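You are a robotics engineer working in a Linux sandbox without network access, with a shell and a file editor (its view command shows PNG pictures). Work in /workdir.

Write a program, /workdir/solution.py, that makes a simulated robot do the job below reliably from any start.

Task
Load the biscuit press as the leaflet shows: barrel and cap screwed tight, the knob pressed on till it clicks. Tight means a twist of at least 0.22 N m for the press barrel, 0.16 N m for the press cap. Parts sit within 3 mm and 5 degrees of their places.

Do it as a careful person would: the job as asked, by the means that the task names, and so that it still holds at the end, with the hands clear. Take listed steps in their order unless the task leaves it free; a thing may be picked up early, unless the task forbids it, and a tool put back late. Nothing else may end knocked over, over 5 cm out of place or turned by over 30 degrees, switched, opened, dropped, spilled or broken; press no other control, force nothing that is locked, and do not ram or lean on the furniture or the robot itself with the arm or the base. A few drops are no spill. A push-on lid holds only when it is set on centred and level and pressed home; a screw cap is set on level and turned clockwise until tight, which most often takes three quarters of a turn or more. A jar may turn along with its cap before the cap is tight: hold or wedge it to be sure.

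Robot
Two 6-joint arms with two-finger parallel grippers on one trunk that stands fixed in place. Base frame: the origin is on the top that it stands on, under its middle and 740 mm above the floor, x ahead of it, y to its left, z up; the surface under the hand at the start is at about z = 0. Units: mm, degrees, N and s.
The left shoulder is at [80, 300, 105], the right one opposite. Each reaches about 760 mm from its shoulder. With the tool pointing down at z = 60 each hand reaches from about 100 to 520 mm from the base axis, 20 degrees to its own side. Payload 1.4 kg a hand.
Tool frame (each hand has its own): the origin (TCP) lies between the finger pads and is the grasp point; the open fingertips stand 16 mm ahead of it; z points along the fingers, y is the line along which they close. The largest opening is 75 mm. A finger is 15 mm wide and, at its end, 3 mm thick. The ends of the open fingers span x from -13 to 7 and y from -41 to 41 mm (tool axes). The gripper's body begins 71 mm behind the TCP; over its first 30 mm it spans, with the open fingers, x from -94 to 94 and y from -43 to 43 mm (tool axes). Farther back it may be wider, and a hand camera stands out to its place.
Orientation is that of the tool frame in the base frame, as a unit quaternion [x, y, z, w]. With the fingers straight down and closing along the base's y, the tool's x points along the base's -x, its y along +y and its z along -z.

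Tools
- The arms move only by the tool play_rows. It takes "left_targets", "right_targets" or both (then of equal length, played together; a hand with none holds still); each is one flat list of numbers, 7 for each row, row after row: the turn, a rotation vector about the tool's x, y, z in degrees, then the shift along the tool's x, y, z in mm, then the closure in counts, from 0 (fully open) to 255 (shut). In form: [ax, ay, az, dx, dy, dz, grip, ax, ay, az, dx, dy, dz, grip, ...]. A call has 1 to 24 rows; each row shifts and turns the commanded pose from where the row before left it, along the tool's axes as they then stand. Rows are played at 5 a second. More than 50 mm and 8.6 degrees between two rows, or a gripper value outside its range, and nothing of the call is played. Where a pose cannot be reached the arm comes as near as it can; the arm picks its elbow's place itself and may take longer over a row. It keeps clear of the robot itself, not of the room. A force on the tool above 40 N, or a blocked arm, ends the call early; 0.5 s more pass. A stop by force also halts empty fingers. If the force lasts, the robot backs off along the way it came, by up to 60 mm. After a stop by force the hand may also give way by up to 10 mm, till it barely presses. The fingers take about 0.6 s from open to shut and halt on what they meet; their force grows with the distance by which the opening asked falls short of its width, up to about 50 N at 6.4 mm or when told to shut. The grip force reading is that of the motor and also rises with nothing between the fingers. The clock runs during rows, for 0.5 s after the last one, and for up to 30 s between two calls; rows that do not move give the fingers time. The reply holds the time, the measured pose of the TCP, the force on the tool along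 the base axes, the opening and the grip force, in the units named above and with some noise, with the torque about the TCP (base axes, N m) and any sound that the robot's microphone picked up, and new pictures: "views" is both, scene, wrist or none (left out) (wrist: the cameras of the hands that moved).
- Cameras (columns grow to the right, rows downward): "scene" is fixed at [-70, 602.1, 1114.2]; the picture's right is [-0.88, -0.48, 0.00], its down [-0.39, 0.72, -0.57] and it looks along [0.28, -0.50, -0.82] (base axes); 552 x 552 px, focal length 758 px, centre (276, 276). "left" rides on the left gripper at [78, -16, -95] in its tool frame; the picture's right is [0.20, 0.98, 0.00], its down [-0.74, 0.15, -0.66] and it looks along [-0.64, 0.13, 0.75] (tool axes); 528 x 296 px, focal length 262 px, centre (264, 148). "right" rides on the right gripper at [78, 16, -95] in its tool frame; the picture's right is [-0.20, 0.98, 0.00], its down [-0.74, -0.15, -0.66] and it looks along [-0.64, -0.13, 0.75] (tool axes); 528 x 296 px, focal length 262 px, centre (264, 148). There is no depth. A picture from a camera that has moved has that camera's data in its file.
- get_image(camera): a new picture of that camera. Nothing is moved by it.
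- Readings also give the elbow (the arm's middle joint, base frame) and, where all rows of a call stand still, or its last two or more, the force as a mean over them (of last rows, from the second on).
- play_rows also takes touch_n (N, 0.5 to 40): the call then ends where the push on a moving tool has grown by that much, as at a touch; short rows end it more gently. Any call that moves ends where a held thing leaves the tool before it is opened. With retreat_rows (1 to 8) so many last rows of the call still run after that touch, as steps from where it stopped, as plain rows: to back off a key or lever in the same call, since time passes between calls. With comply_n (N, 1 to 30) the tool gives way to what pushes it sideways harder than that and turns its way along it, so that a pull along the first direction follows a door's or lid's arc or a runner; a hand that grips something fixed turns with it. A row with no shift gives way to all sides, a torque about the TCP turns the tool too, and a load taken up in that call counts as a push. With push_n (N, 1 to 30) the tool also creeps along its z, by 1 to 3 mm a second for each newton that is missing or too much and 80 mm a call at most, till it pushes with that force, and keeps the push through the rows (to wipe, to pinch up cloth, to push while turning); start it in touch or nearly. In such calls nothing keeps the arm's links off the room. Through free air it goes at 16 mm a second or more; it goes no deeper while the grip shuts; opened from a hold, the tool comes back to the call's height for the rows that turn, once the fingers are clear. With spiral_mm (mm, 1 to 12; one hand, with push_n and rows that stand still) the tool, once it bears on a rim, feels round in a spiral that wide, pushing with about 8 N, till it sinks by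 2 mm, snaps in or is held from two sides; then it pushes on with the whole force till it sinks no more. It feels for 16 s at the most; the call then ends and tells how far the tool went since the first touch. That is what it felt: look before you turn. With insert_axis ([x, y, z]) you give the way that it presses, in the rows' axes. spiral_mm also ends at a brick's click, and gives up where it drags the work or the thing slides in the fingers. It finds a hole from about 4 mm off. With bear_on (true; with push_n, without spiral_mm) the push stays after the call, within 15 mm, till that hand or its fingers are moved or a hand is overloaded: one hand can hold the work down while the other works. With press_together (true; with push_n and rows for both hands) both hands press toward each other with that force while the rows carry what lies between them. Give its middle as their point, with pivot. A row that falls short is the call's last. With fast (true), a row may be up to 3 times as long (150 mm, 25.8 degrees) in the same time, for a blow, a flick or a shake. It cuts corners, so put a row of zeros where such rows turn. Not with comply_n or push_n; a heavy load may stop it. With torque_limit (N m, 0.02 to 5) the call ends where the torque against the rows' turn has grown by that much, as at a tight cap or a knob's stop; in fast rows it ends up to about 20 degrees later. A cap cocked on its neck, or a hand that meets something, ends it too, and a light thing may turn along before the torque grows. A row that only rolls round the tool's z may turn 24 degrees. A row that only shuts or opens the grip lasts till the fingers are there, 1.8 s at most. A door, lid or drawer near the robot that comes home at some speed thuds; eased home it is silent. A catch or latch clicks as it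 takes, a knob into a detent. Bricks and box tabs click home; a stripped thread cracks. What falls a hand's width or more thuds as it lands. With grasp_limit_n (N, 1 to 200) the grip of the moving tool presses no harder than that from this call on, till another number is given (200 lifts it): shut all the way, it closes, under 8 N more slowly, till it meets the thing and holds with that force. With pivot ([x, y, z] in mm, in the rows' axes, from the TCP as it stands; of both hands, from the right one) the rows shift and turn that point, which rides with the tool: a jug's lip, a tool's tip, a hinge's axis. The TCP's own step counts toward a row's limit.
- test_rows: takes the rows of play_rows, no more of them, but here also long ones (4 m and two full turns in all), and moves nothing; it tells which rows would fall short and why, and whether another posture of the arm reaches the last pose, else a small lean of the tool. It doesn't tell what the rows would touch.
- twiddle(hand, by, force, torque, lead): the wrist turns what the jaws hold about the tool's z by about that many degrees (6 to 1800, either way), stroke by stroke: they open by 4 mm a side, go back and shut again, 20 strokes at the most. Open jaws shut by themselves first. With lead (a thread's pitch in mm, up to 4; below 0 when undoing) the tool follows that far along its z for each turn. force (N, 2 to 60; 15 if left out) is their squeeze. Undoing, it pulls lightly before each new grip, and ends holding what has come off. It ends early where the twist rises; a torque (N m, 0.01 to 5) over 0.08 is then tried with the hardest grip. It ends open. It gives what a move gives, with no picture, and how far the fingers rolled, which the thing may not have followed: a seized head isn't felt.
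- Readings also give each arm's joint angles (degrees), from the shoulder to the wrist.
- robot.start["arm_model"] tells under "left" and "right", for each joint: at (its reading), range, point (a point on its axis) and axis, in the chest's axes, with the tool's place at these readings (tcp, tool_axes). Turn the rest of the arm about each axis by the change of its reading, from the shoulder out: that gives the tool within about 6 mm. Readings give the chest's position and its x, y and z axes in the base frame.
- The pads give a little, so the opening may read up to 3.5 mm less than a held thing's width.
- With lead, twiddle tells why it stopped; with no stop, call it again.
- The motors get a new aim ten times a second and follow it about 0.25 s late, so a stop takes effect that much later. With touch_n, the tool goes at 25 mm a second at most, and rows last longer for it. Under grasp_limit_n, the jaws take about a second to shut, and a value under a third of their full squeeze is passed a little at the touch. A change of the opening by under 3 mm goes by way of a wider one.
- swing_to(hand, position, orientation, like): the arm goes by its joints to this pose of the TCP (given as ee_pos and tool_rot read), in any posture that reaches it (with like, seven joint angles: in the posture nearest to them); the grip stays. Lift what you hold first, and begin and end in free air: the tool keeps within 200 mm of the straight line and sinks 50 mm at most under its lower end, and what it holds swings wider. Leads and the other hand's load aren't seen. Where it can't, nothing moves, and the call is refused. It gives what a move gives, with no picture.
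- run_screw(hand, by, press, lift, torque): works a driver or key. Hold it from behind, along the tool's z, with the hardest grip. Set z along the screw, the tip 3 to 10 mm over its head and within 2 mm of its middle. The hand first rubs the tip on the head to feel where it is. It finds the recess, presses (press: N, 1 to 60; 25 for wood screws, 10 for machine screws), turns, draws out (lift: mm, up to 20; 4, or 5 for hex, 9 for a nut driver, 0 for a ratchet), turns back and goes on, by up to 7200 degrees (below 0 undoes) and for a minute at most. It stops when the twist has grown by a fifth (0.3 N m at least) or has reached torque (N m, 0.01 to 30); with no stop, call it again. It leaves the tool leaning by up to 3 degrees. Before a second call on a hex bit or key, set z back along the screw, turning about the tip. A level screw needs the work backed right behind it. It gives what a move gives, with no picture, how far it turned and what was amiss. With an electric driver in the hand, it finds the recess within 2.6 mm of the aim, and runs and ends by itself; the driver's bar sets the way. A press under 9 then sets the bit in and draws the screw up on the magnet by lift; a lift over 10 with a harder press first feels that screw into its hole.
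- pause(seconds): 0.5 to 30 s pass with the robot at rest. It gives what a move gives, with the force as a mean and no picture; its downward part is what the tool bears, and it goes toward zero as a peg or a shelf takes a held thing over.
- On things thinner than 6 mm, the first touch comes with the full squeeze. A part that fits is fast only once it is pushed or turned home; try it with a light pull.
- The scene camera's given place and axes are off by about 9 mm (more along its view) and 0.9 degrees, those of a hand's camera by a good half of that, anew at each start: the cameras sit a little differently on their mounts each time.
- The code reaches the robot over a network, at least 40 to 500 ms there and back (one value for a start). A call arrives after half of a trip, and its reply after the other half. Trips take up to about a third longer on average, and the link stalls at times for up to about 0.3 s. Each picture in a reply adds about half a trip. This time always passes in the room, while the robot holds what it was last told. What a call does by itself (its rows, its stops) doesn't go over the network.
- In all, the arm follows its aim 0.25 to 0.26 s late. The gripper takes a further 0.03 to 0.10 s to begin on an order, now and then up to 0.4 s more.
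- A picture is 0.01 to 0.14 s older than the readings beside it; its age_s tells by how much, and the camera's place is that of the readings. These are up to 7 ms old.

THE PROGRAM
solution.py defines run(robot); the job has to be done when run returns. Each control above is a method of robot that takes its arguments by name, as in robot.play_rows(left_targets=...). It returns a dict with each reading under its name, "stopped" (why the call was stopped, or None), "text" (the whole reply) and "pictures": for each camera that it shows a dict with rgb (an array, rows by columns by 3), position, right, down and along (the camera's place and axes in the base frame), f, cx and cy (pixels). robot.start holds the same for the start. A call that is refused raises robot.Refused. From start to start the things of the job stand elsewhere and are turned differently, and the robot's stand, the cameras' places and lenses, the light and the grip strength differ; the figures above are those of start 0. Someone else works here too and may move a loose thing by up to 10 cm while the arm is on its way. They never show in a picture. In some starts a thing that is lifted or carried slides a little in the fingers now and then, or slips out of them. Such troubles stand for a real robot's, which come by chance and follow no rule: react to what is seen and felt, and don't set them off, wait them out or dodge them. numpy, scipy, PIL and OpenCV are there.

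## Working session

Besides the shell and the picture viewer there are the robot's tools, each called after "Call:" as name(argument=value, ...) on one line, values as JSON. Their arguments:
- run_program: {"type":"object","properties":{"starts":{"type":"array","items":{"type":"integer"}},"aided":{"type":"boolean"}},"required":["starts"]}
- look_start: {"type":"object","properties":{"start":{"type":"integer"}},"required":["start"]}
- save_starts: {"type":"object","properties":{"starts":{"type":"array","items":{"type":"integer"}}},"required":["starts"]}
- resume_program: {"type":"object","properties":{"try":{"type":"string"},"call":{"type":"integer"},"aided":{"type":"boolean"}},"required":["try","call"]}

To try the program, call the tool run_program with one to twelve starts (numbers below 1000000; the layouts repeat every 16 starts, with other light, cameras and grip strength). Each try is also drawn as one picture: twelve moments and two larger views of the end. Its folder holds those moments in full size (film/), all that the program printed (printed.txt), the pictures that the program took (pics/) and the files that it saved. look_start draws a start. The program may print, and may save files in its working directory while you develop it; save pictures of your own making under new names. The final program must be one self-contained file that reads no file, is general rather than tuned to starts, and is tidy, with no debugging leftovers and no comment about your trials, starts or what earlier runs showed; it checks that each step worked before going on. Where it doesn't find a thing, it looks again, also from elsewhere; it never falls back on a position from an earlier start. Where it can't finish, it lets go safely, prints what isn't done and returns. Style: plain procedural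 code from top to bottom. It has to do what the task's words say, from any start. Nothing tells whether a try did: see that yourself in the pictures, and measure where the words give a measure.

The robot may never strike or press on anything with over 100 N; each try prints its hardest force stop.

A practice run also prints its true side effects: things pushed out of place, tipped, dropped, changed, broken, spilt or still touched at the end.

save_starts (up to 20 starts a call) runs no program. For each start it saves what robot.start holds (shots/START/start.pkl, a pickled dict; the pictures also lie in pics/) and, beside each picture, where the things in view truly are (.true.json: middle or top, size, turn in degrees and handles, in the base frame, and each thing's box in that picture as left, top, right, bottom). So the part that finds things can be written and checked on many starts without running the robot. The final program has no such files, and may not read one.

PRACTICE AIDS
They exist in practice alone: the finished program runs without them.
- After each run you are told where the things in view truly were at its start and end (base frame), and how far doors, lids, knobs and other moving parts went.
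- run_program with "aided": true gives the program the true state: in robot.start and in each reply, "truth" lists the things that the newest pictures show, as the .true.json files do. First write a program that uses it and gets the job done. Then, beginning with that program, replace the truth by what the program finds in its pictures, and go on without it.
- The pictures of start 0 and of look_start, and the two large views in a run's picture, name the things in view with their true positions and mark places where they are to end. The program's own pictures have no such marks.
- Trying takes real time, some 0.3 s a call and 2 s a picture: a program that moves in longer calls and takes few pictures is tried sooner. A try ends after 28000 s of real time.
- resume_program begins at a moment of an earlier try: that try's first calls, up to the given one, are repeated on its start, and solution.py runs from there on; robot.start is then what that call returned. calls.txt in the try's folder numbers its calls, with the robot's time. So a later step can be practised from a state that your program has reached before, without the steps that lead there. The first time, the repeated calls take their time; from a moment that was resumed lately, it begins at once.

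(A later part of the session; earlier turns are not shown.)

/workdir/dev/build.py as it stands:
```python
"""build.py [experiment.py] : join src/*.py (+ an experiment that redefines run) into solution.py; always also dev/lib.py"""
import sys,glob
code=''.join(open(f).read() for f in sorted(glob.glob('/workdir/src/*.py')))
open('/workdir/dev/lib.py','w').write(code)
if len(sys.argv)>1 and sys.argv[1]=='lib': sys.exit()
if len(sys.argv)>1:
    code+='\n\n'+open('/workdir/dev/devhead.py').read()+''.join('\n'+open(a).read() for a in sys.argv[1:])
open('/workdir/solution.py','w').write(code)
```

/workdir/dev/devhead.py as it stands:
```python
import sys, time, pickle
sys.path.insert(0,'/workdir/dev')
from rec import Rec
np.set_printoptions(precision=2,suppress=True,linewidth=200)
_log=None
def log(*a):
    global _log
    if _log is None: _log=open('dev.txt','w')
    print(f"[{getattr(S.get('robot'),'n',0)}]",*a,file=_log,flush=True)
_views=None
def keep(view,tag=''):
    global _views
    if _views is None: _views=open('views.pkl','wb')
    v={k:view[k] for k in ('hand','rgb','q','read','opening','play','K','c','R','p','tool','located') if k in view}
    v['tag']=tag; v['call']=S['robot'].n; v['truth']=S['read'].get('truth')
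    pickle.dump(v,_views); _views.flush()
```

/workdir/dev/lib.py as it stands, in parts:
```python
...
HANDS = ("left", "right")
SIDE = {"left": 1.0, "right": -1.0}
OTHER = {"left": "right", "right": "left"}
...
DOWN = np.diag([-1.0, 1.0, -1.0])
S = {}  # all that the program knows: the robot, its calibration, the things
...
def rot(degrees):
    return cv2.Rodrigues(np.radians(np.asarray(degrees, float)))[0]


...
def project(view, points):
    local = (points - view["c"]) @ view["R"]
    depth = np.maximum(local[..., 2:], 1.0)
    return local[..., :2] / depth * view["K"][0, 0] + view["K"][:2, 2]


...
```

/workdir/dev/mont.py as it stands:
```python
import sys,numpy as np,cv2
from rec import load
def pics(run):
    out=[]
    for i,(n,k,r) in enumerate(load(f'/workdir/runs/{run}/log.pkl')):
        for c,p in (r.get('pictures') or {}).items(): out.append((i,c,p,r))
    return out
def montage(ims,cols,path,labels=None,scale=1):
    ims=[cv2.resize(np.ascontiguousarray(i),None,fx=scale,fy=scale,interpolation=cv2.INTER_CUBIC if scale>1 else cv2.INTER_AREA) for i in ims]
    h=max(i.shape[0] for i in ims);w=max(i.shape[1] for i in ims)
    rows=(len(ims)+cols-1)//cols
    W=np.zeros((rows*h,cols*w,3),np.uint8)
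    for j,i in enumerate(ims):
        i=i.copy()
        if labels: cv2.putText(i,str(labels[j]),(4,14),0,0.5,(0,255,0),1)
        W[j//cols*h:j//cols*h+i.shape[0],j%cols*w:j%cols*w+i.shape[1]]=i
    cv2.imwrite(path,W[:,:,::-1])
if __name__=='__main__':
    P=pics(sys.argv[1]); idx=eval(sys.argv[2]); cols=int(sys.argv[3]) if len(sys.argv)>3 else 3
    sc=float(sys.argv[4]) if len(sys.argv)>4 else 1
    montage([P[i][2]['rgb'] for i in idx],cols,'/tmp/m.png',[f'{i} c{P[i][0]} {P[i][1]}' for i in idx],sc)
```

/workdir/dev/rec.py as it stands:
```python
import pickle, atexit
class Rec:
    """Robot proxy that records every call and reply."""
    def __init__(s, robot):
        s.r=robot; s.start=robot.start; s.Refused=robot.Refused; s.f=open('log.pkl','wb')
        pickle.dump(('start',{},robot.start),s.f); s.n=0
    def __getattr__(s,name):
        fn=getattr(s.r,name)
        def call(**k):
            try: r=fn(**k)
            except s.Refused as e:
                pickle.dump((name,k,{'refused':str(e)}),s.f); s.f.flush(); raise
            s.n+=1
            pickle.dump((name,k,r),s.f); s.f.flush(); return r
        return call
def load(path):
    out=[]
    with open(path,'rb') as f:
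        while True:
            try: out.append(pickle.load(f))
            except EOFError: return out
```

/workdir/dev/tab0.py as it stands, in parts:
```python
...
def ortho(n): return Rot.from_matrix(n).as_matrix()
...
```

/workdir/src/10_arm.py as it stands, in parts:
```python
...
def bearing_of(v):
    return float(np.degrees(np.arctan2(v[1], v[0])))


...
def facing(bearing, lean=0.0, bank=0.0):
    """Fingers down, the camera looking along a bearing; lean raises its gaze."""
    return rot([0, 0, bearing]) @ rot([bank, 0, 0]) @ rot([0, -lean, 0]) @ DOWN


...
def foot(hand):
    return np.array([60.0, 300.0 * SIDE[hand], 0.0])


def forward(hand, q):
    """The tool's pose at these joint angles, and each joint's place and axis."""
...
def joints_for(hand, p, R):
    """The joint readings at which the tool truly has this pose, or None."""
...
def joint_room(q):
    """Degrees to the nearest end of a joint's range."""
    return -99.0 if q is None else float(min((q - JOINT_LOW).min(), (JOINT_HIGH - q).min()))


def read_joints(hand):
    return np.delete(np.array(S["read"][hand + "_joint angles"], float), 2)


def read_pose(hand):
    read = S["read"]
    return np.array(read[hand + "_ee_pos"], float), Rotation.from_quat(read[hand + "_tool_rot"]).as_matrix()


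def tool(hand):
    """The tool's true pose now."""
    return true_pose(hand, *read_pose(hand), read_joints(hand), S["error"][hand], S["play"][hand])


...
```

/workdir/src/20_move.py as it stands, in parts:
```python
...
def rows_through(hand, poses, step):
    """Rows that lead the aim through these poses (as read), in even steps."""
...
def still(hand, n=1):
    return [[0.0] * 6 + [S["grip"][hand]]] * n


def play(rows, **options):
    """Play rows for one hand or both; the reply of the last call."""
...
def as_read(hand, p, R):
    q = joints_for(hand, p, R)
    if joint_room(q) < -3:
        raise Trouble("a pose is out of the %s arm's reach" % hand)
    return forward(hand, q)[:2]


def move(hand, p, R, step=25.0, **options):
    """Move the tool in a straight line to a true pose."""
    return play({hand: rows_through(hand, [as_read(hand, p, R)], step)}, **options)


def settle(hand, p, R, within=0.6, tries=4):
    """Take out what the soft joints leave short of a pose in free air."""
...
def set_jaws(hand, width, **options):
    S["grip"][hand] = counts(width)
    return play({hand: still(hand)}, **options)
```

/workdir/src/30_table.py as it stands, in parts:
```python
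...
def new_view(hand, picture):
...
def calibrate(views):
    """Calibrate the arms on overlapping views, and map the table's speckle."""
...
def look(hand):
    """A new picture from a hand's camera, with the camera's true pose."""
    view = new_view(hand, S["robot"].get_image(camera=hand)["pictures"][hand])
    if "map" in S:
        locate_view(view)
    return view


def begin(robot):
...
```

```bash
cd /workdir/dev; cat > exp_common.py <<'EOF'
SURVEY=[(230,370,70),(250,250,70),(230,190,25),(210,130,-5),(210,130,-65),(230,280,-80),(230,400,-80)]
def hover(hand,p,bearing):
    az=bearing_of(p-foot(hand))
    for lean in range(0,60,2):
        R=rot([0,0,az])@rot([0,-lean,0])@rot([0,0,bearing-az])@DOWN
        if joint_room(joints_for(hand,p,R))>=3: return p,R
def jmove(hand,p,R):
    q0=read_joints(hand);q1=joints_for(hand,p,R)
    assert joint_room(q1)>-1,q1
    n=int(np.ceil(np.abs(q1-q0).max()/5))
    S['aim'][hand]=read_pose(hand)
    return play({hand:rows_through(hand,[forward(hand,q0+(q1-q0)*(i+1)/n)[:2] for i in range(n)],45)+still(hand)})
def survey0():
    views=[new_view(h,S['robot'].start['pictures'][h]) for h in HANDS]
    rows={}
    for h in HANDS:
        p,R=tool(h)
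        rows[h]=rows_through(h,[as_read(h,np.r_[p[:2],135],R),as_read(h,*hover(h,np.array([340,p[1],180]),0))],25)
    play(rows)
    for h in HANDS:
        s=SIDE[h]
        set_jaws(h,0)
        for x,y,b in SURVEY:
            jmove(h,*hover(h,np.array([x,s*y,180.]),s*b)); views.append(look(h))
    t=time.time();n=calibrate(views);log('calib',n,time.time()-t)
    for h in HANDS: log(h,S['error'][h],'\n   sd',np.sqrt(np.diag(S['doubt'][h])))
    for v in views: keep(v,'survey')
    return views
def snap(h,tag=''):
    t=time.time();v=look(h);keep(v,tag);log('snap',h,tag,v['located'],v['play'],round(time.time()-t,2));return v
EOF
cat > e1.py <<'EOF'
def run(robot):
    begin(Rec(robot)); survey0()
    set_jaws('left',75); set_jaws('right',0)
    jmove('right',np.array([230,-130,215.]),facing(55,42))
    for b in (-130,-85,-40,5,50):
        jmove('left',*hover('left',np.array([350,70,175.]),b)); snap('left','self'); snap('right',f'finger{b}')
    set_jaws('left',0)
    for b in (50,-40,-130):
        jmove('left',*hover('left',np.array([350,70,175.]),b)); snap('left','self'); snap('right',f'finger{b}')
    jmove('right',np.array([230,-130,260.]),facing(55,50))
    for b in (-130,-40):
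        jmove('left',*hover('left',np.array([350,70,175.]),b)); snap('left','self'); snap('right',f'finger{b}')
    for h in HANDS: log(h,S['error'][h],'\n   sd',np.sqrt(np.diag(S['doubt'][h])))
EOF
python3 build.py exp_common.py e1.py
```

```text
(no output)
```

Call:
run_program(starts=[3], aided=true)

```text
start 3: the program ran to its end; ended at 97 s after 66 calls; force stops 0; side effects: none; picture: runs/005_start3/film.png
truly, at the start (base frame, mm): press foot ring middle [243.0, 10.0, 15.0], turned 44.0 degrees; star disc middle [201.0, 213.0, 31.0], turned -98.0 degrees; plain dough roll middle [140.0, 60.0, 15.0], turned -176.0 degrees; cocoa dough roll middle [100.0, 178.0, 15.0], turned -32.0 degrees; press plunger middle [233.0, -136.0, 71.0], turned 47.0 degrees; press barrel middle [354.0, -27.0, 55.0], turned -19.0 degrees; press cap middle [246.0, -251.0, 12.0], turned -43.0 degrees; plunger knob middle [220.0, 303.0, 13.0], turned 15.0 degrees; dough board middle [269.0, 203.0, 15.0], turned -98.0 degrees; press parts board middle [255.0, -140.0, 9.0], turned -90.0 degrees; biscuit press leaflet middle [519.0, -7.0, 133.0], turned -92.0 degrees; cake feeding leaflet middle [464.0, 725.0, 133.0], turned -90.0 degrees
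truly, at the end (base frame, mm): press foot ring middle [243.0, 10.0, 15.0], turned 44.0 degrees; star disc middle [201.0, 213.0, 31.0], turned -98.0 degrees; plain dough roll middle [140.0, 60.0, 15.0], turned -176.0 degrees; cocoa dough roll middle [100.0, 178.0, 15.0], turned -32.0 degrees; press plunger middle [233.0, -136.0, 71.0], turned 47.0 degrees; press barrel middle [354.0, -27.0, 55.0], turned -19.0 degrees; press cap middle [246.0, -251.0, 12.0], turned -43.0 degrees; biscuit press leaflet middle [519.0, -7.0, 133.0], turned -92.0 degrees; dough board middle [269.0, 203.0, 15.0], turned -98.0 degrees; press parts board middle [255.0, -140.0, 9.0], turned -90.0 degrees
```

```bash
cd /workdir/dev; cat ../runs/005_start3/dev.txt; cat > vw.py <<'EOF'
import sys,glob,numpy as np,cv2
from rec import load
from mont import montage
def rundir(r):
    return sorted(glob.glob(f'/workdir/runs/*{r}'))[-1]
def views(run): return load(rundir(run)+'/views.pkl')
def gam(im,g=0.7): return (255*(im/255.)**g).astype(np.uint8)
if __name__=='__main__':
    V=views(sys.argv[1])
    if len(sys.argv)==2:
        print(' '.join(f"{i}:{v['hand'][0]}:{v['tag']}" for i,v in enumerate(V)));sys.exit()
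    idx=[i%len(V) for i in eval(sys.argv[2])]; cols=int(sys.argv[3]) if len(sys.argv)>3 else 3
    sc=float(sys.argv[4]) if len(sys.argv)>4 else 1
    montage([gam(V[i]['rgb']) for i in idx],cols,'/tmp/m.png',[f"{i} c{V[i]['call']} {V[i]['hand'][0]} {V[i]['tag']}" for i in idx],sc)
EOF
python3 vw.py 005_start3 "range(17,35,2)"
```

```text
[31] calib 10 10.789017677307129
[31] left [-0.84  0.06  0.4   2.47  0.18  1.87 -6.08  3.97  5.    0.32 -0.55 -0.07  0.4  -0.    0.92 -0.04 -0.81  0.01  0.55 -3.76] 
   sd [0.13 0.14 0.56 0.49 0.08 0.35 0.22 0.71 2.46 0.06 0.05 0.34 0.1  0.24 0.2  0.06 0.08 0.7  0.57 1.53]
[31] right [ 0.67 -0.17  0.24  0.21 -0.76 -1.47 -2.41  1.94  0.37 -0.47  0.11 -0.05  0.36  0.01  0.88 -0.03 -0.67 -0.01 -0.55 -1.5 ] 
   sd [0.13 0.14 0.55 0.48 0.08 0.35 0.22 0.73 2.51 0.06 0.05 0.34 0.1  0.24 0.2  0.06 0.08 0.7  0.57 1.5 ]
[36] snap left self 102 [-0.01 -0.01 -0.02 -0.07  0.06 -0.05] 0.92
[37] snap right finger-130 57 [ 0.06  0.   -0.    0.05 -0.03 -0.05] 0.52
[39] snap left self 125 [ 0.09 -0.01 -0.01 -0.03  0.06 -0.08] 0.9
[40] snap right finger-85 59 [ 0.05  0.01  0.    0.03 -0.03 -0.03] 0.54
[42] snap left self 108 [ 0.14 -0.01 -0.01 -0.01  0.13 -0.  ] 0.55
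[43] snap right finger-40 59 [ 0.04  0.    0.    0.04 -0.02 -0.03] 0.51
[45] snap left self 123 [ 0.12  0.03  0.05 -0.02  0.07 -0.01] 0.77
[46] snap right finger5 59 [ 0.03  0.    0.    0.03 -0.01 -0.02] 0.6
[48] snap left self 121 [ 0.06  0.04  0.03 -0.05 -0.01 -0.  ] 0.63
[49] snap right finger50 59 [ 0.02  0.    0.    0.03 -0.01 -0.02] 0.55
[52] snap left self 119 [-0.06  0.05  0.01 -0.    0.   -0.02] 0.53
[53] snap right finger50 57 [ 0.03 -0.   -0.    0.03 -0.01 -0.03] 0.62
[55] snap left self 110 [-0.11 -0.    0.01 -0.03  0.09  0.03] 0.7
[56] snap right finger-40 57 [ 0.02  0.    0.    0.03 -0.01 -0.03] 0.55
[58] snap left self 109 [-0.18 -0.02 -0.01 -0.07  0.01 -0.01] 0.6
[59] snap right finger-130 61 [ 0.02  0.01 -0.    0.02 -0.01 -0.  ] 0.61
[62] snap left self 114 [-0.13  0.01 -0.03 -0.04  0.02 -0.03] 0.57
[63] snap right finger-130 0 [ 0.02  0.01 -0.    0.02 -0.01 -0.  ] 0.5
[65] snap left self 112 [ 0.16 -0.   -0.01 -0.03  0.08  0.01] 0.73
[66] snap right finger-40 0 [ 0.02  0.01 -0.    0.02 -0.01 -0.  ] 0.55
[66] left [-0.8   0.11  0.27  2.53  0.2   1.85 -5.97  4.    4.66  0.31 -0.54 -0.07  0.39 -0.    0.91 -0.05 -0.82  0.12  0.45 -4.47] 
   sd [0.08 0.12 0.48 0.42 0.07 0.35 0.16 0.7  1.9  0.04 0.04 0.34 0.09 0.24 0.2  0.05 0.07 0.37 0.4  1.16]
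[66] right [ 0.72 -0.13 -0.01  0.44 -0.77 -1.49 -2.4   1.97  1.47 -0.48  0.12 -0.05  0.35  0.01  0.94 -0.04 -0.68  0.02 -0.59 -1.28] 
   sd [0.1  0.13 0.44 0.32 0.07 0.35 0.19 0.73 1.07 0.05 0.05 0.34 0.1  0.21 0.18 0.05 0.07 0.53 0.45 1.22]
```

View /tmp/m.png

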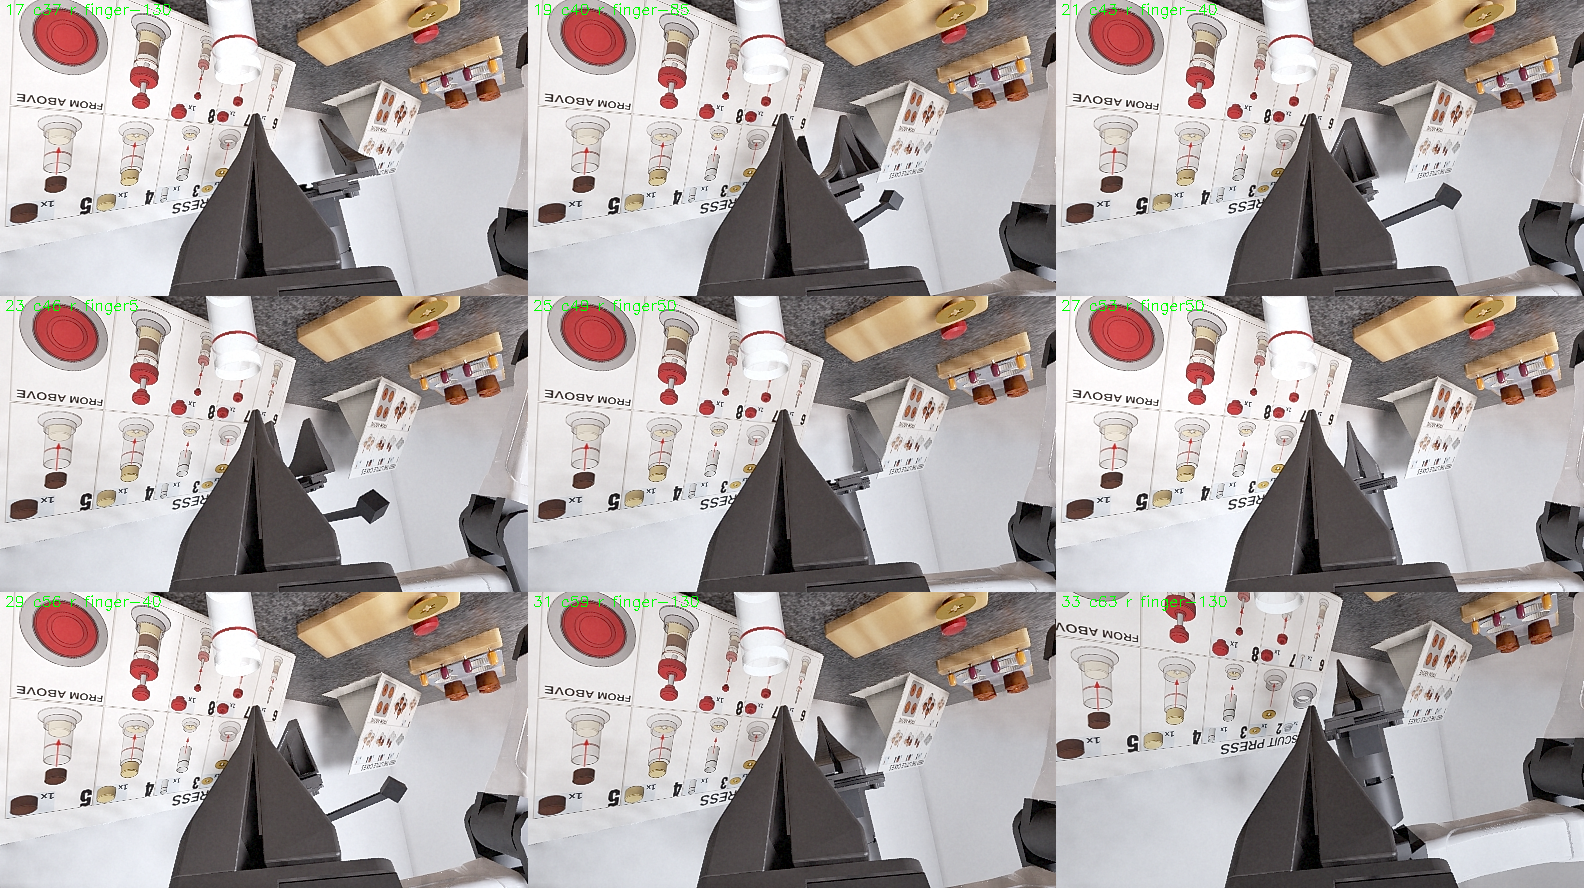

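```bash
cd /workdir/dev; cat > e2.py <<'EOF'
def rep(tag,h):
    r=S['read'];log(tag,h,tool(h)[0],'w',r[h+'_width'],'gf',r[h+'_gripper_force'],'F',r[h+'_wrist_force'],r['stopped'],[l for l in r['text'].split('\n') if not l.startswith(('left_','right_','chest','time_s','left joints','right joints'))])
def viewer(o):
    s=SIDE[o]
    set_jaws(o,75); jmove(o,np.array([250,s*110,215.]),facing(-s*55,42))
def show(h,name):
    o=OTHER[h];s=SIDE[h]
    jmove(h,*hover(h,np.array([300,s*200,200.]),-s*30))
    viewer(o)
    for p,R in ((np.array([315,s*5,215.]),facing(-s*40,25)),(np.array([315,s*5,225.]),facing(-s*55,60)),(np.array([330,s*5,225.]),facing(-s*60,100)),(np.array([315,s*5,215.]),facing(-s*40,25)@rot([0,0,s*75]))):
        if joint_room(joints_for(h,p,R))<0: log('skip');continue
        jmove(h,p,R); rep('show',h); snap(h,name+'self'); snap(o,name)
    jmove(h,*hover(h,np.array([300,s*200,200.]),-s*30))
    jmove(o,*hover(o,np.array([230,-s*380,180.]),0))
def pick(h,name,p,b,w=75):
    p=np.array(p,float);R=facing(b)
    set_jaws(h,w)
    jmove(h,*hover(h,np.r_[p[:2],175],b)); snap(h,name+'far')
    up=np.r_[p[:2],min(p[2]+60,145)]
    move(h,up,R);settle(h,up,R);snap(h,name+'near')
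    move(h,p,R,touch_n=10);rep('down',h);settle(h,p,R);snap(h,name+'at')
    set_jaws(h,0,grasp_limit_n=25);rep('shut',h);snap(h,name+'shut')
    move(h,up,R);move(h,*hover(h,np.r_[p[:2],200],b));rep('up',h)
    show(h,name)
    jmove(h,*hover(h,np.r_[p[:2],200],b));move(h,up,R);settle(h,up,R)
    move(h,p-[0,0,3],R,touch_n=4);rep('place',h)
    set_jaws(h,w);move(h,up,R);move(h,*hover(h,np.r_[p[:2],180],b))
def run(robot):
    begin(Rec(robot)); survey0()
    set_jaws('left',75); viewer('right')
    for w in (75,0):
        set_jaws('left',w)
        for b in (-125,-35,55):
            jmove('left',*hover('left',np.array([345,30,165.]),b)); snap('left','self'); snap('right',f'finger{b}')
    jmove('left',*hover('left',np.array([300,200,190.]),0))
    jmove('right',*hover('right',np.array([230,-380,180.]),0))
    pick('left','knob',(220,303,21),90,60)
    pick('left','ring',(243,10,28),-60,75)
    pick('left','cocoa',(100,178,22),-70,60)
    jmove('left',*hover('left',np.array([230,380,180.]),0))
    pick('right','cap',(246,-251,20),90,75)
    pick('right','plunger',(233,-136,100),40,40)
    pick('right','barrel',(354,-27,90),45,75)
EOF
python3 build.py exp_common.py e2.py
```

```text
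(no output)
```

Call:
run_program(starts=[3], aided=true)

```text
start 3: the program crashed; ended at 437 s after 279 calls; force stops 1, the hardest at 41 N; side effects: none; picture: runs/006_start3/film.png
truly, at the start (base frame, mm): press foot ring middle [243.0, 10.0, 15.0], turned 44.0 degrees; star disc middle [201.0, 213.0, 31.0], turned -98.0 degrees; plain dough roll middle [140.0, 60.0, 15.0], turned -176.0 degrees; cocoa dough roll middle [100.0, 178.0, 15.0], turned -32.0 degrees; press plunger middle [233.0, -136.0, 71.0], turned 47.0 degrees; press barrel middle [354.0, -27.0, 55.0], turned -19.0 degrees; press cap middle [246.0, -251.0, 12.0], turned -43.0 degrees; plunger knob middle [220.0, 303.0, 13.0], turned 15.0 degrees; dough board middle [269.0, 203.0, 15.0], turned -98.0 degrees; press parts board middle [255.0, -140.0, 9.0], turned -90.0 degrees; biscuit press leaflet middle [519.0, -7.0, 133.0], turned -92.0 degrees; cake feeding leaflet middle [464.0, 725.0, 133.0], turned -90.0 degrees
truly, at the end (base frame, mm): press foot ring middle [234.0, 32.0, 15.0], turned 45.0 degrees; star disc middle [201.0, 213.0, 31.0], turned -98.0 degrees; plain dough roll middle [140.0, 60.0, 15.0], turned -176.0 degrees; cocoa dough roll middle [51.0, 108.0, 15.0], turned -34.0 degrees; press plunger middle [238.0, -139.0, 71.0], turned 48.0 degrees; press barrel middle [391.0, -93.0, 26.0], turned 9.0 degrees; press cap middle [251.0, -258.0, 12.0], turned -35.0 degrees; plunger knob middle [235.0, 303.0, 13.0], turned 11.0 degrees; biscuit press leaflet middle [519.0, -7.0, 133.0], turned -92.0 degrees; press parts board middle [255.0, -140.0, 9.0], turned -90.0 degrees; dough board middle [269.0, 203.0, 15.0], turned -98.0 degrees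; cake feeding leaflet middle [464.0, 725.0, 133.0], turned -90.0 degrees
Traceback (most recent call last):
  File "solution.py", line 598, in run
    pick('right','barrel',(354,-27,90),45,75)
    ~~~~^^^^^^^^^^^^^^^^^^^^^^^^^^^^^^^^^^^^^
  File "solution.py", line 575, in pick
    move(h,up,R);settle(h,up,R);snap(h,name+'near')
    ~~~~^^^^^^^^
  File "solution.py", line 230, in move
    return play({hand: rows_through(hand, [as_read(hand, p, R)], step)}, **options)
                                           ~~~~~~~^^^^^^^^^^^^
  File "solution.py", line 224, in as_read
    raise Trouble("a pose is out of the %s arm's reach" % hand)
<run_path>.Trouble: a pose is out of the right arm's reach
```

```bash
cd /workdir/dev; grep -v snap ../runs/006_start3/dev.txt | tail -n +6| grep -v "show" | cut -c1-260; python3 vw.py 006_start3;  python3 vw.py 006_start3 "range(17,28,2)" 2 1.5
```

```text
[64] down left [219.81 303.02  21.06] w 60.1 gf 0.0 F [-0.9, 1.3, 0.4] None []
[66] shut left [218.95 303.43  20.45] w 36.6 gf 24.8 F [-0.3, 0.7, -1.2] None []
[69] up left [221.21 303.58 196.54] w 36.6 gf 24.8 F [0.1, 0.8, -1.9] None []
[94] place left [221.98 304.86  20.79] w 36.6 gf 25.2 F [0.1, -0.5, 0.5] stopped in row 3 (left hand): the force on the tool changed by as much as was asked; the commanded pose now lies on the row's line, as far along as the tool got ["stopped in row 3 (left h
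[108] down left [243.45  11.49  70.98] w 74.6 gf 0.2 F [-0.3, -0.5, 0.1] stopped in row 2 (left hand): the force on the tool changed by as much as was asked; the commanded pose now lies on the row's line, as far along as the tool got ["stopped in row 2 (left h
[114] shut left [244.15  -6.36  29.89] w 0.0 gf 0.1 F [-0.5, 0.3, 2.3] None ['stops so far: 1, the hardest at 41 N']
[117] up left [246.6    6.61 188.04] w 0.0 gf 0.1 F [1.7, -2.6, 1.3] None ['stops so far: 1, the hardest at 41 N']
[142] place left [243.69   9.76  48.52] w 0.0 gf 0.0 F [-0.2, 0.6, -0.6] stopped in row 3 (left hand): the force on the tool changed by as much as was asked; the commanded pose now lies on the row's line, as far along as the tool got ['stops so far: 1, the har
[154] down left [100.37 178.77  75.53] w 60.0 gf 0.0 F [-0.3, 0.5, 0.7] None ["left hand out of reach, approached as far as the arm can: row 1 (row 1: the arm would meet the robot's body; short by 11.0 mm and 0.0 degrees)", 'stops so far: 1, the hardest at 41 
[160] shut left [100.09 178.89  75.3 ] w 0.0 gf 29.5 F [0.1, 0.1, 0.2] None ['stops so far: 1, the hardest at 41 N']
[163] up left [101.01 177.94 191.9 ] w 0.0 gf 29.7 F [0.7, 0.4, 0.5] None ['left hand out of reach, approached as far as the arm can: row 3 (row 3: joint 4 at its end (1 is at the shoulder); short by 12.0 mm and 1.0 degrees)', 'stops so far: 1, the hardest at 
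[185] place left [ 99.35 178.48  74.69] w 0.0 gf 29.2 F [0.4, -0.6, 0.3] None ["left hand out of reach, approached as far as the arm can: row 1 (row 1: the arm would meet the robot's body; short by 14.0 mm and 0.0 degrees)", 'stops so far: 1, the hardest at 41
[199] down right [ 246.7  -251.18   22.46] w 75.0 gf 0.0 F [0.4, 0.3, 1.1] None ['stops so far: 1, the hardest at 41 N']
[202] shut right [ 245.86 -250.97   19.09] w 59.1 gf 25.6 F [0.3, 0.0, 1.9] None ['stops so far: 1, the hardest at 41 N']
[205] up right [ 246.43 -250.73  196.81] w 59.1 gf 25.0 F [1.8, 0.0, 1.0] None ['stops so far: 1, the hardest at 41 N']
[229] place right [ 247.28 -250.43   21.53] w 58.2 gf 25.3 F [0.3, -0.6, 0.1] stopped in row 3 (right hand): the force on the tool changed by as much as was asked; the commanded pose now lies on the row's line, as far along as the tool got ['stops so far: 1, t
[242] down right [ 233.29 -135.71  101.95] w 40.0 gf 0.0 F [0.0, -0.5, 1.2] None ['stops so far: 1, the hardest at 41 N']
[245] shut right [ 231.97 -136.76   99.1 ] w 11.0 gf 21.8 F [-0.9, 0.3, 0.7] None ['stops so far: 1, the hardest at 41 N']
[248] up right [ 233.48 -136.15  194.92] w 11.0 gf 21.5 F [-0.2, -0.3, -1.2] None ['stops so far: 1, the hardest at 41 N']
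[273] place right [ 233.22 -135.68   99.38] w 11.0 gf 21.8 F [-0.4, 0.0, 0.5] None ['stops so far: 1, the hardest at 41 N']
0:l:survey 1:r:survey 2:l:survey 3:l:survey 4:l:survey 5:l:survey 6:l:survey 7:l:survey 8:l:survey 9:r:survey 10:r:survey 11:r:survey 12:r:survey 13:r:survey 14:r:survey 15:r:survey 16:l:self 17:r:finger-125 18:l:self 19:r:finger-35 20:l:self 21:r:finger55 22:l:self 23:r:finger-125 24:l:self 25:r:finger-35 26:l:self 27:r:finger55 28:l:knobfar 29:l:knobnear 30:l:knobat 31:l:knobshut 32:l:knobself 33:r:knob 34:l:knobself 35:r:knob 36:l:knobself 37:r:knob 38:l:knobself 39:r:knob 40:l:ringfar 41:l:ringnear 42:l:ringat 43:l:ringshut 44:l:ringself 45:r:ring 46:l:ringself 47:r:ring 48:l:ringself 49:r:ring 50:l:ringself 51:r:ring 52:l:cocoafar 53:l:cocoanear 54:l:cocoaat 55:l:cocoashut 56:l:cocoaself 57:r:cocoa 58:l:cocoaself 59:r:cocoa 60:l:cocoaself 61:r:cocoa 62:l:cocoaself 63:r:cocoa 64:r:capfar 65:r:capnear 66:r:capat 67:r:capshut 68:r:capself 69:l:cap 70:r:capself 71:l:cap 72:r:capself 73:l:cap 74:r:capself 75:l:cap 76:r:plungerfar 77:r:plungernear 78:r:plungerat 79:r:plungershut 80:r:plungerself 81:l:plunger 82:r:plungerself 83:l:plunger 84:r:plungerself 85:l:plunger 86:r:plungerself 87:l:plunger 88:r:barrelfar
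```

View /tmp/m.png

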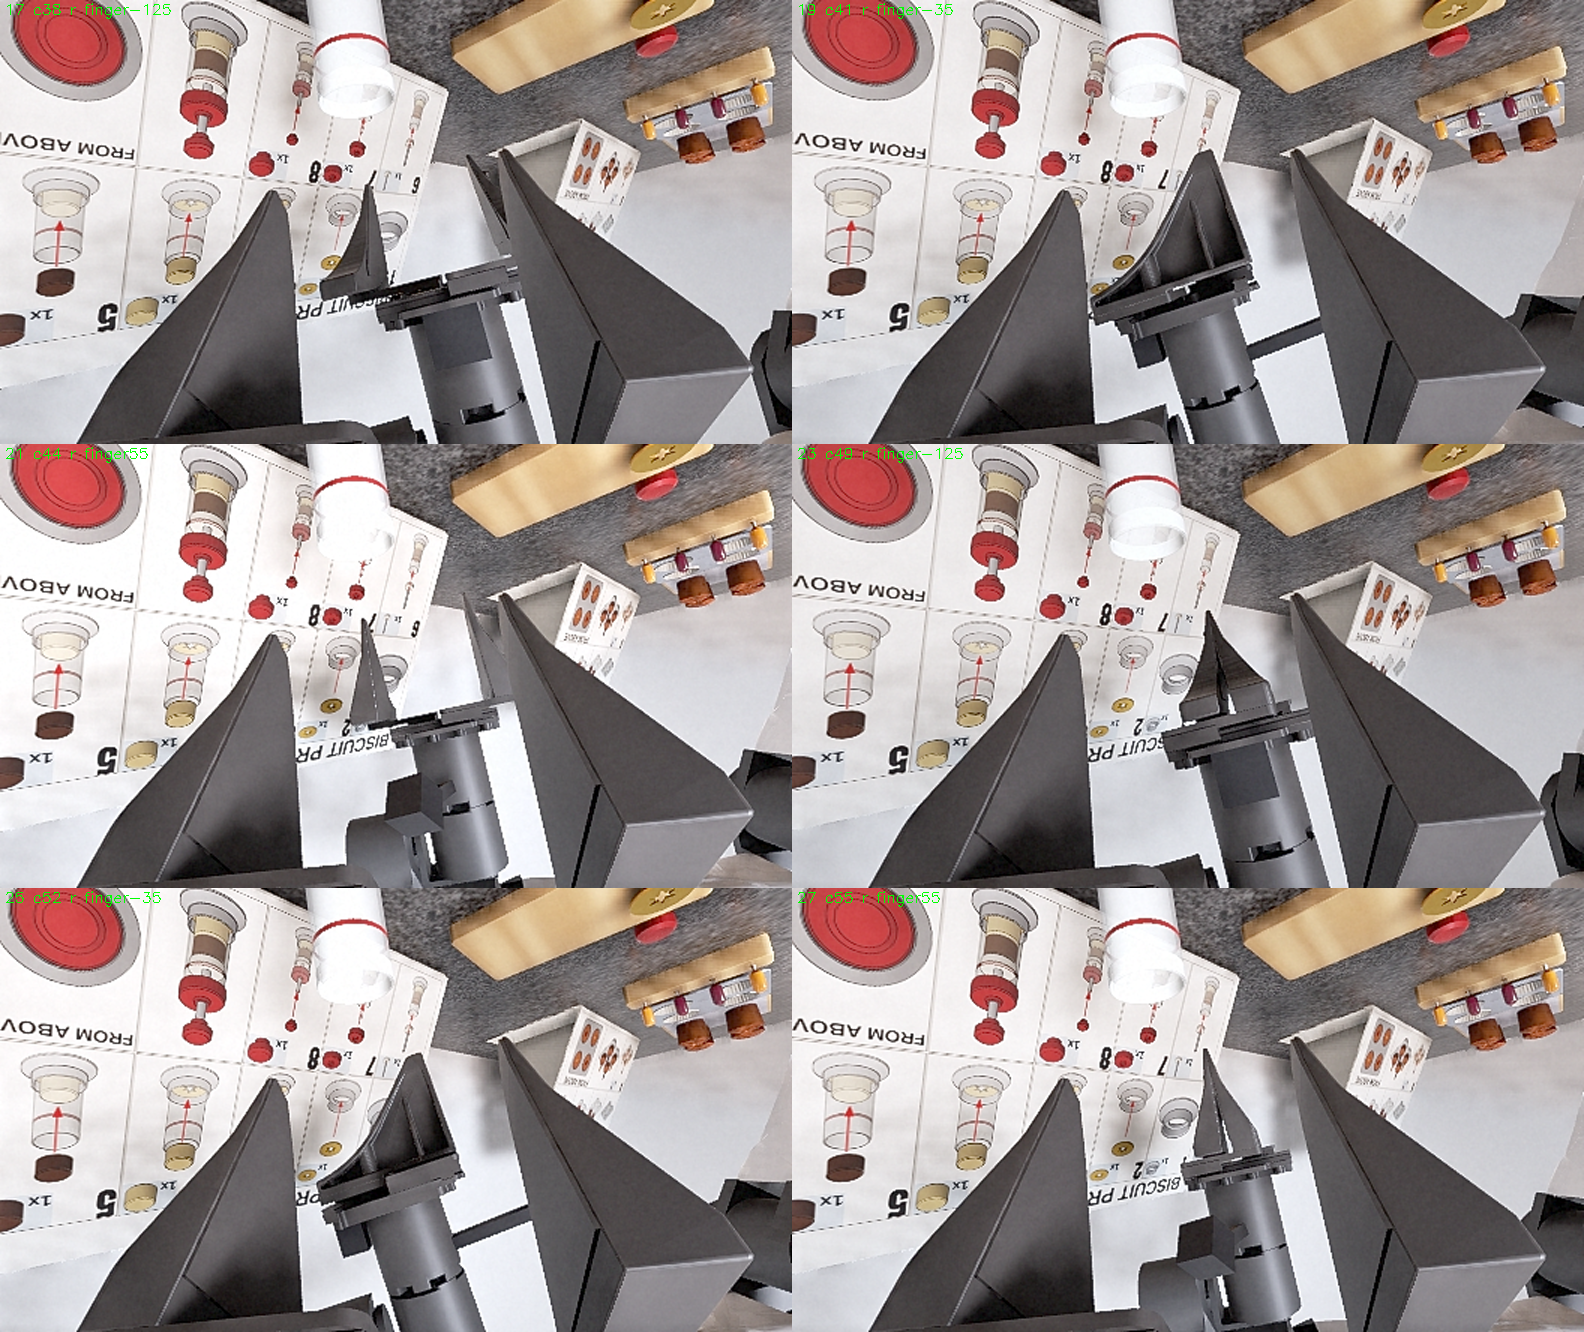

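```bash
cd /workdir/dev; python3 vw.py 006_start3 "[40,41,42,43,45,52,53,54,63]" 3; python3 - <<'EOF'
from rec import load
L=load('/workdir/runs/006_start3/log.pkl')
last={}
for i,(n,k,r) in enumerate(L):
    for t in r.get('truth') or []:
        c=(t['centre'],t['tilt'])
        if t['name'] in last and last[t['name']]!=c and t['name'] in('press barrel','cocoa dough roll','press foot ring'): print(i,t['name'],c)
        last[t['name']]=c
    if 100<=i<=114 and n=='play_rows': print(i,len(k['left_targets'])//7,r['left_ee_pos'],r['left_wrist_force'],r['left_joint angles'],(r['stopped'] or '')[:150])
EOF
```

```text
100 9 [247.3, -2.1, 180.4] [0.1, 1.2, -0.9] [58.2, 22.2, 0.0, 64.3, 84.4, 89.0, -4.0] 
102 4 [246.9, -3.8, 94.2] [0.6, -0.6, 1.4] [58.4, 25.5, 0.0, 79.7, 71.2, 88.9, -4.2] 
103 1 [245.5, -3.4, 89.6] [0.6, 0.2, 0.8] [58.7, 25.9, 0.0, 80.2, 71.0, 89.2, -4.2] 
104 1 [245.5, -3.3, 89.7] [-0.6, -0.6, 0.8] [58.6, 25.9, 0.0, 80.2, 71.0, 89.1, -4.2] 
105 1 [246.4, -3.0, 89.7] [0.0, 0.8, 0.2] [58.5, 25.9, 0.0, 80.2, 71.0, 89.1, -4.5] 
106 1 [246.6, -3.2, 89.3] [-0.7, 0.1, -1.0] [58.5, 26.1, 0.0, 80.1, 71.0, 89.1, -4.4] 
108 3 [246.9, -2.5, 72.8] [-0.3, -0.5, 0.1] [58.8, 26.0, 0.0, 83.9, 67.0, 90.1, -3.8] stopped in row 2 (left hand): the force on the tool changed by as much as was asked; the commanded pose now lies on the row's line, as far along as th
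109 2 [248.1, -6.7, 64.3] [-4.5, 2.8, 14.0] [59.2, 24.5, 0.0, 87.7, 61.9, 90.5, -3.4] 
110 2 [248.8, -7.0, 57.9] [-10.2, 6.2, 28.0] [59.3, 24.9, 0.0, 88.8, 60.5, 90.9, -3.3] 
111 press barrel ([355.0, -27.0, 55.0], 0)
111 2 [248.8, -2.2, 64.3] [-1.3, -0.3, 5.9] [59.5, 24.2, 0.0, 88.3, 62.1, 92.6, -2.6] stopped in row 2 (left hand): the force on the tool passed its limit at 41 N (the readings are from after the stop); the commanded pose is now the mea
112 press barrel ([355.0, -28.0, 55.0], 1)
112 2 [249.5, -3.9, 61.9] [-7.6, 5.9, 18.7] [59.3, 24.4, 0.0, 88.6, 61.4, 92.0, -2.9] 
114 press foot ring ([237.0, 24.0, 15.0], 0)
114 press barrel ([392.0, -93.0, 26.0], 90)
114 1 [246.9, -21.1, 30.0] [-0.5, 0.3, 2.3] [58.9, 27.8, 0.0, 90.9, 54.6, 86.7, -4.9] 
115 press barrel ([391.0, -93.0, 26.0], 90)
116 press foot ring ([234.0, 32.0, 15.0], 0)
150 cocoa dough roll ([84.0, 154.0, 15.0], 0)
151 cocoa dough roll ([51.0, 108.0, 15.0], 0)
```

View /tmp/m.png

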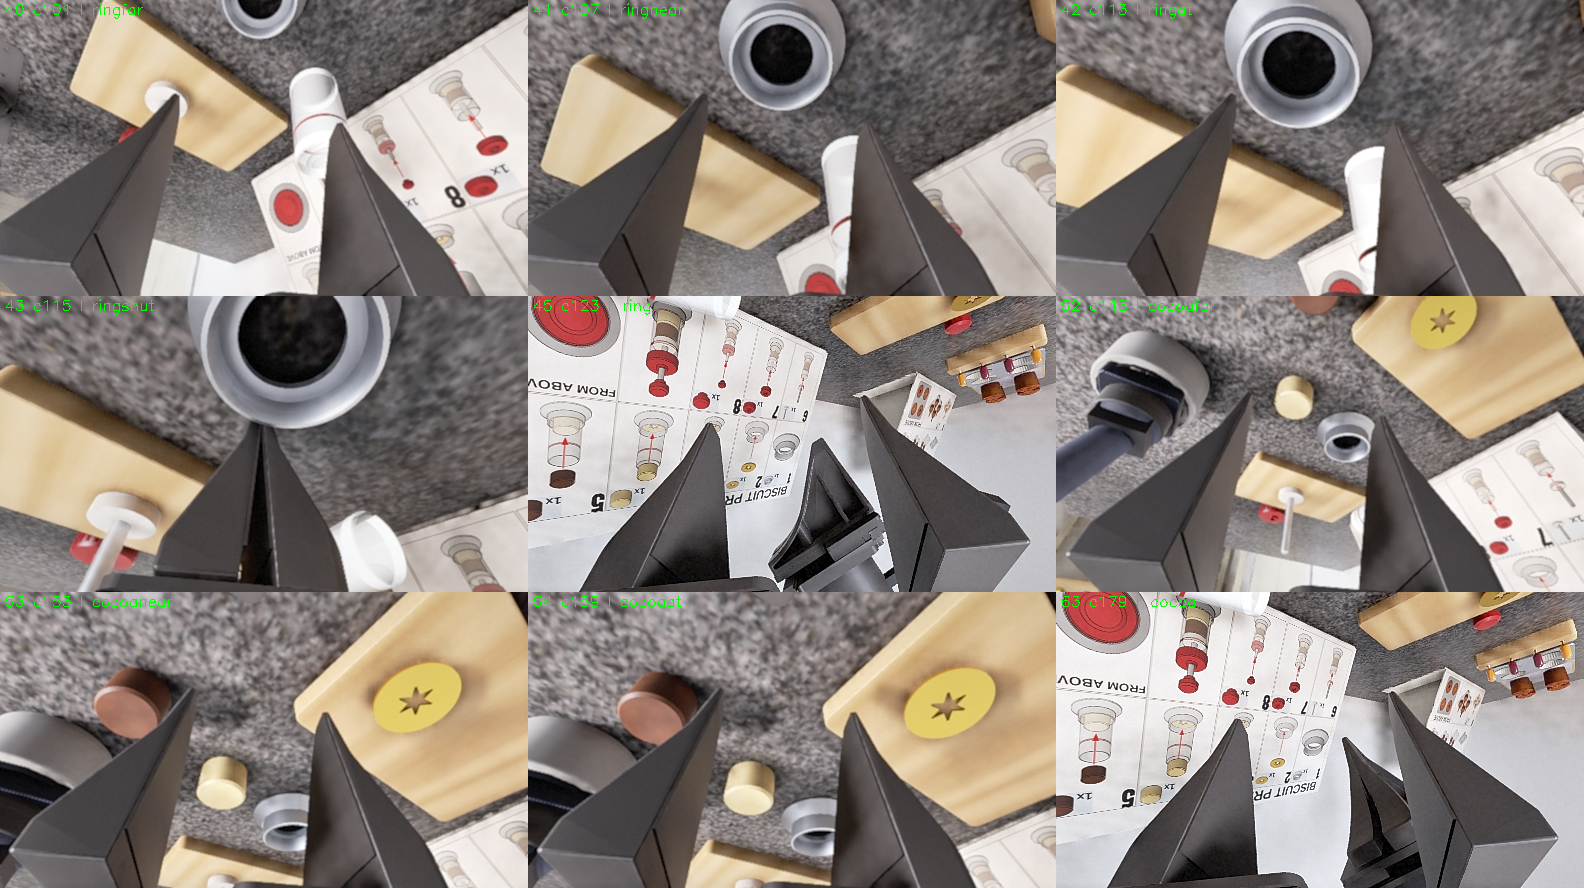

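```bash
cd /workdir/dev; cat > ortho.py <<'EOF'
from lib import *
from vw import *
def plane(v,o,ex,ey,xr,yr,sc=4,grid=10,g=0.55):
    """picture of plane o+a*ex+b*ey ; a to the right, b downward"""
    A,B=np.meshgrid(np.arange(xr[0],xr[1],1/sc),np.arange(yr[0],yr[1],1/sc))
    uv=project(v,o+A[...,None]*ex+B[...,None]*ey).astype(np.float32)
    im=cv2.remap(gam(v['rgb'],g),uv[...,0],uv[...,1],cv2.INTER_CUBIC)
    ov=im.copy()
    for a in range(int(np.ceil(xr[0]/grid))*grid,xr[1],grid):
        x=int((a-xr[0])*sc);cv2.line(ov,(x,0),(x,9999),(0,255,255) if a else (255,0,255),1)
    for b in range(int(np.ceil(yr[0]/grid))*grid,yr[1],grid):
        y=int((b-yr[0])*sc);cv2.line(ov,(0,y),(9999,y),(0,255,255) if b else (255,0,255),1)
    im=cv2.addWeighted(im,0.7,ov,0.3,0)
    for a in range(int(np.ceil(xr[0]/20))*20,xr[1],20): cv2.putText(im,str(a),(int((a-xr[0])*sc)-8,12),0,0.4,(0,90,255),1)
    for b in range(int(np.ceil(yr[0]/20))*20,yr[1],20): cv2.putText(im,str(b),(0,int((b-yr[0])*sc)+4),0,0.4,(0,90,255),1)
    return im
if __name__=='__main__':
    V=views('006_start3');ims=[]
    for s,o,ax,off in ((24,25,0,[0,0,0]),(16,17,1,[-60,0,0]),(22,23,1,[-5,0,0]),(20,21,1,[10,0,0])):
        p,R=V[s]['p'],V[s]['tool'];print(R.T@(V[o]['c']-p))
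        ims.append(plane(V[o],p+R@off,R[:,ax],R[:,2],(-110,100),(-140,25),3.6))
    montage(ims,2,'/tmp/m.png')
EOF
python3 ortho.py
```

```text
[  -0.58859973 -288.70387523  -61.83734615]
[-290.84154291   -6.8029926   -63.93512647]
[-292.32860022  -10.54878359  -65.64502917]
[290.1461344   10.95349946 -69.00164406]
```

View /tmp/m.png

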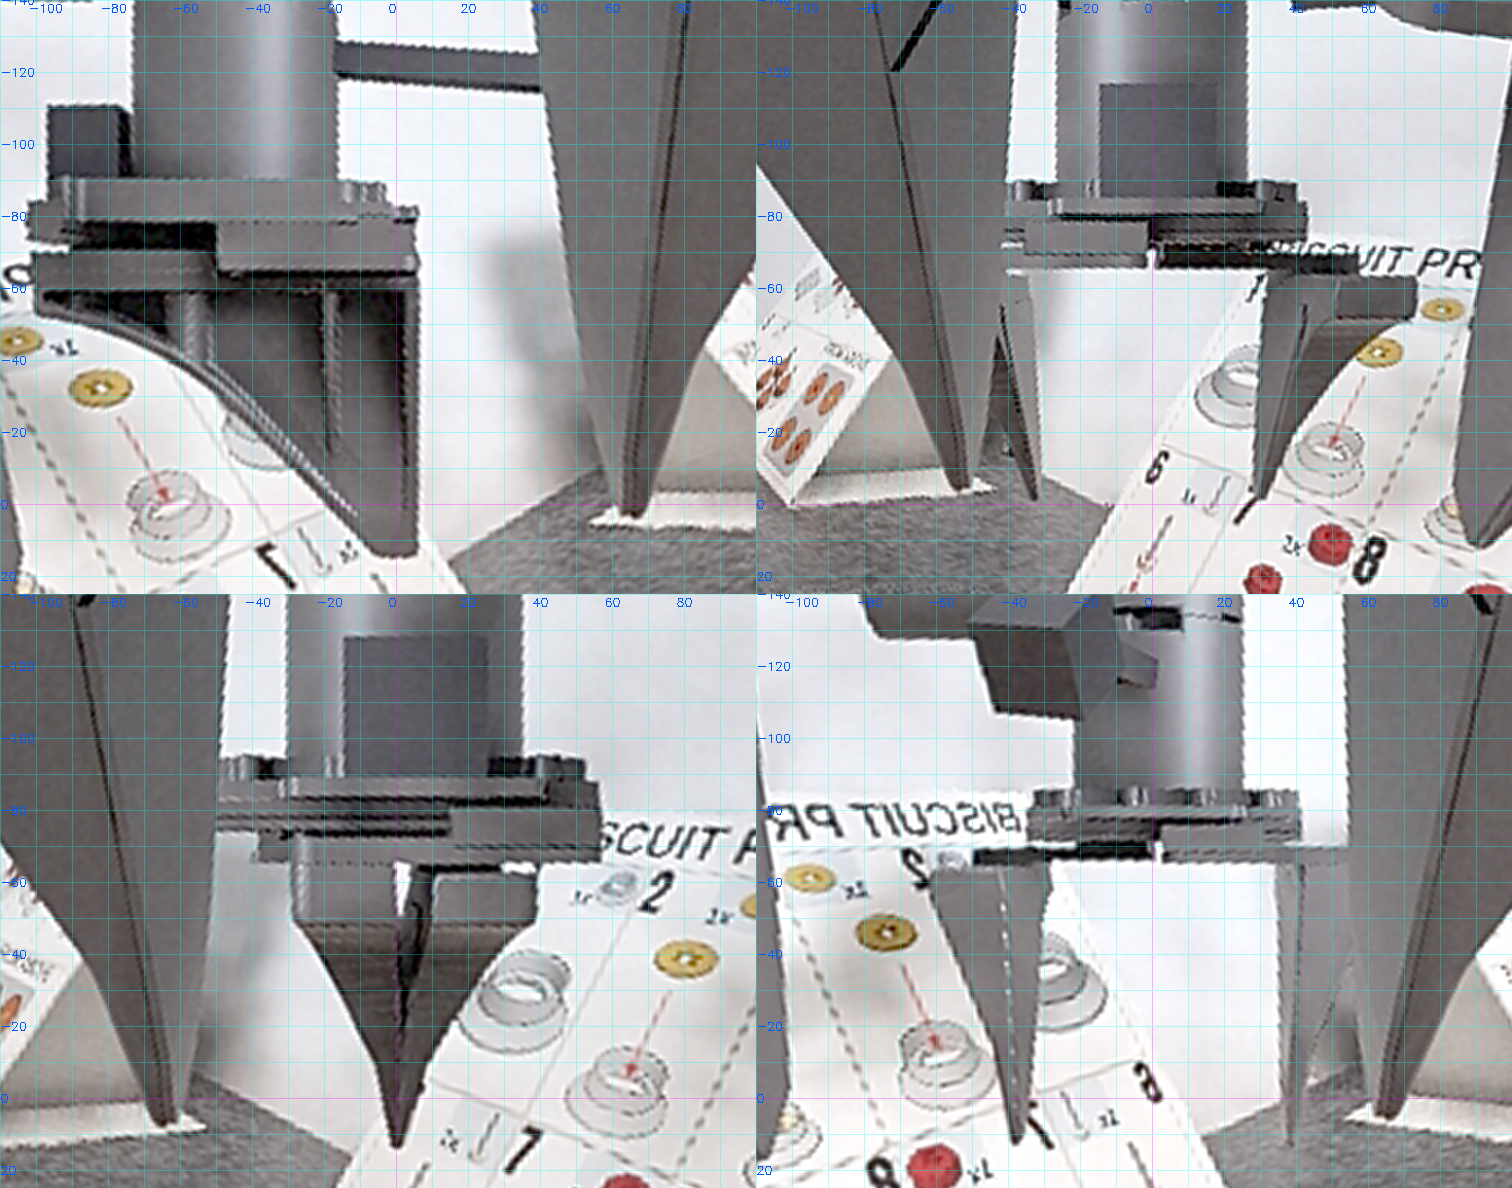

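```bash
cd /workdir/dev
python3 vw.py 006_start3 "[29,31,33,35,37,65,67,69,71,73,79,81]" 3 1
```

```text
(no output)
```

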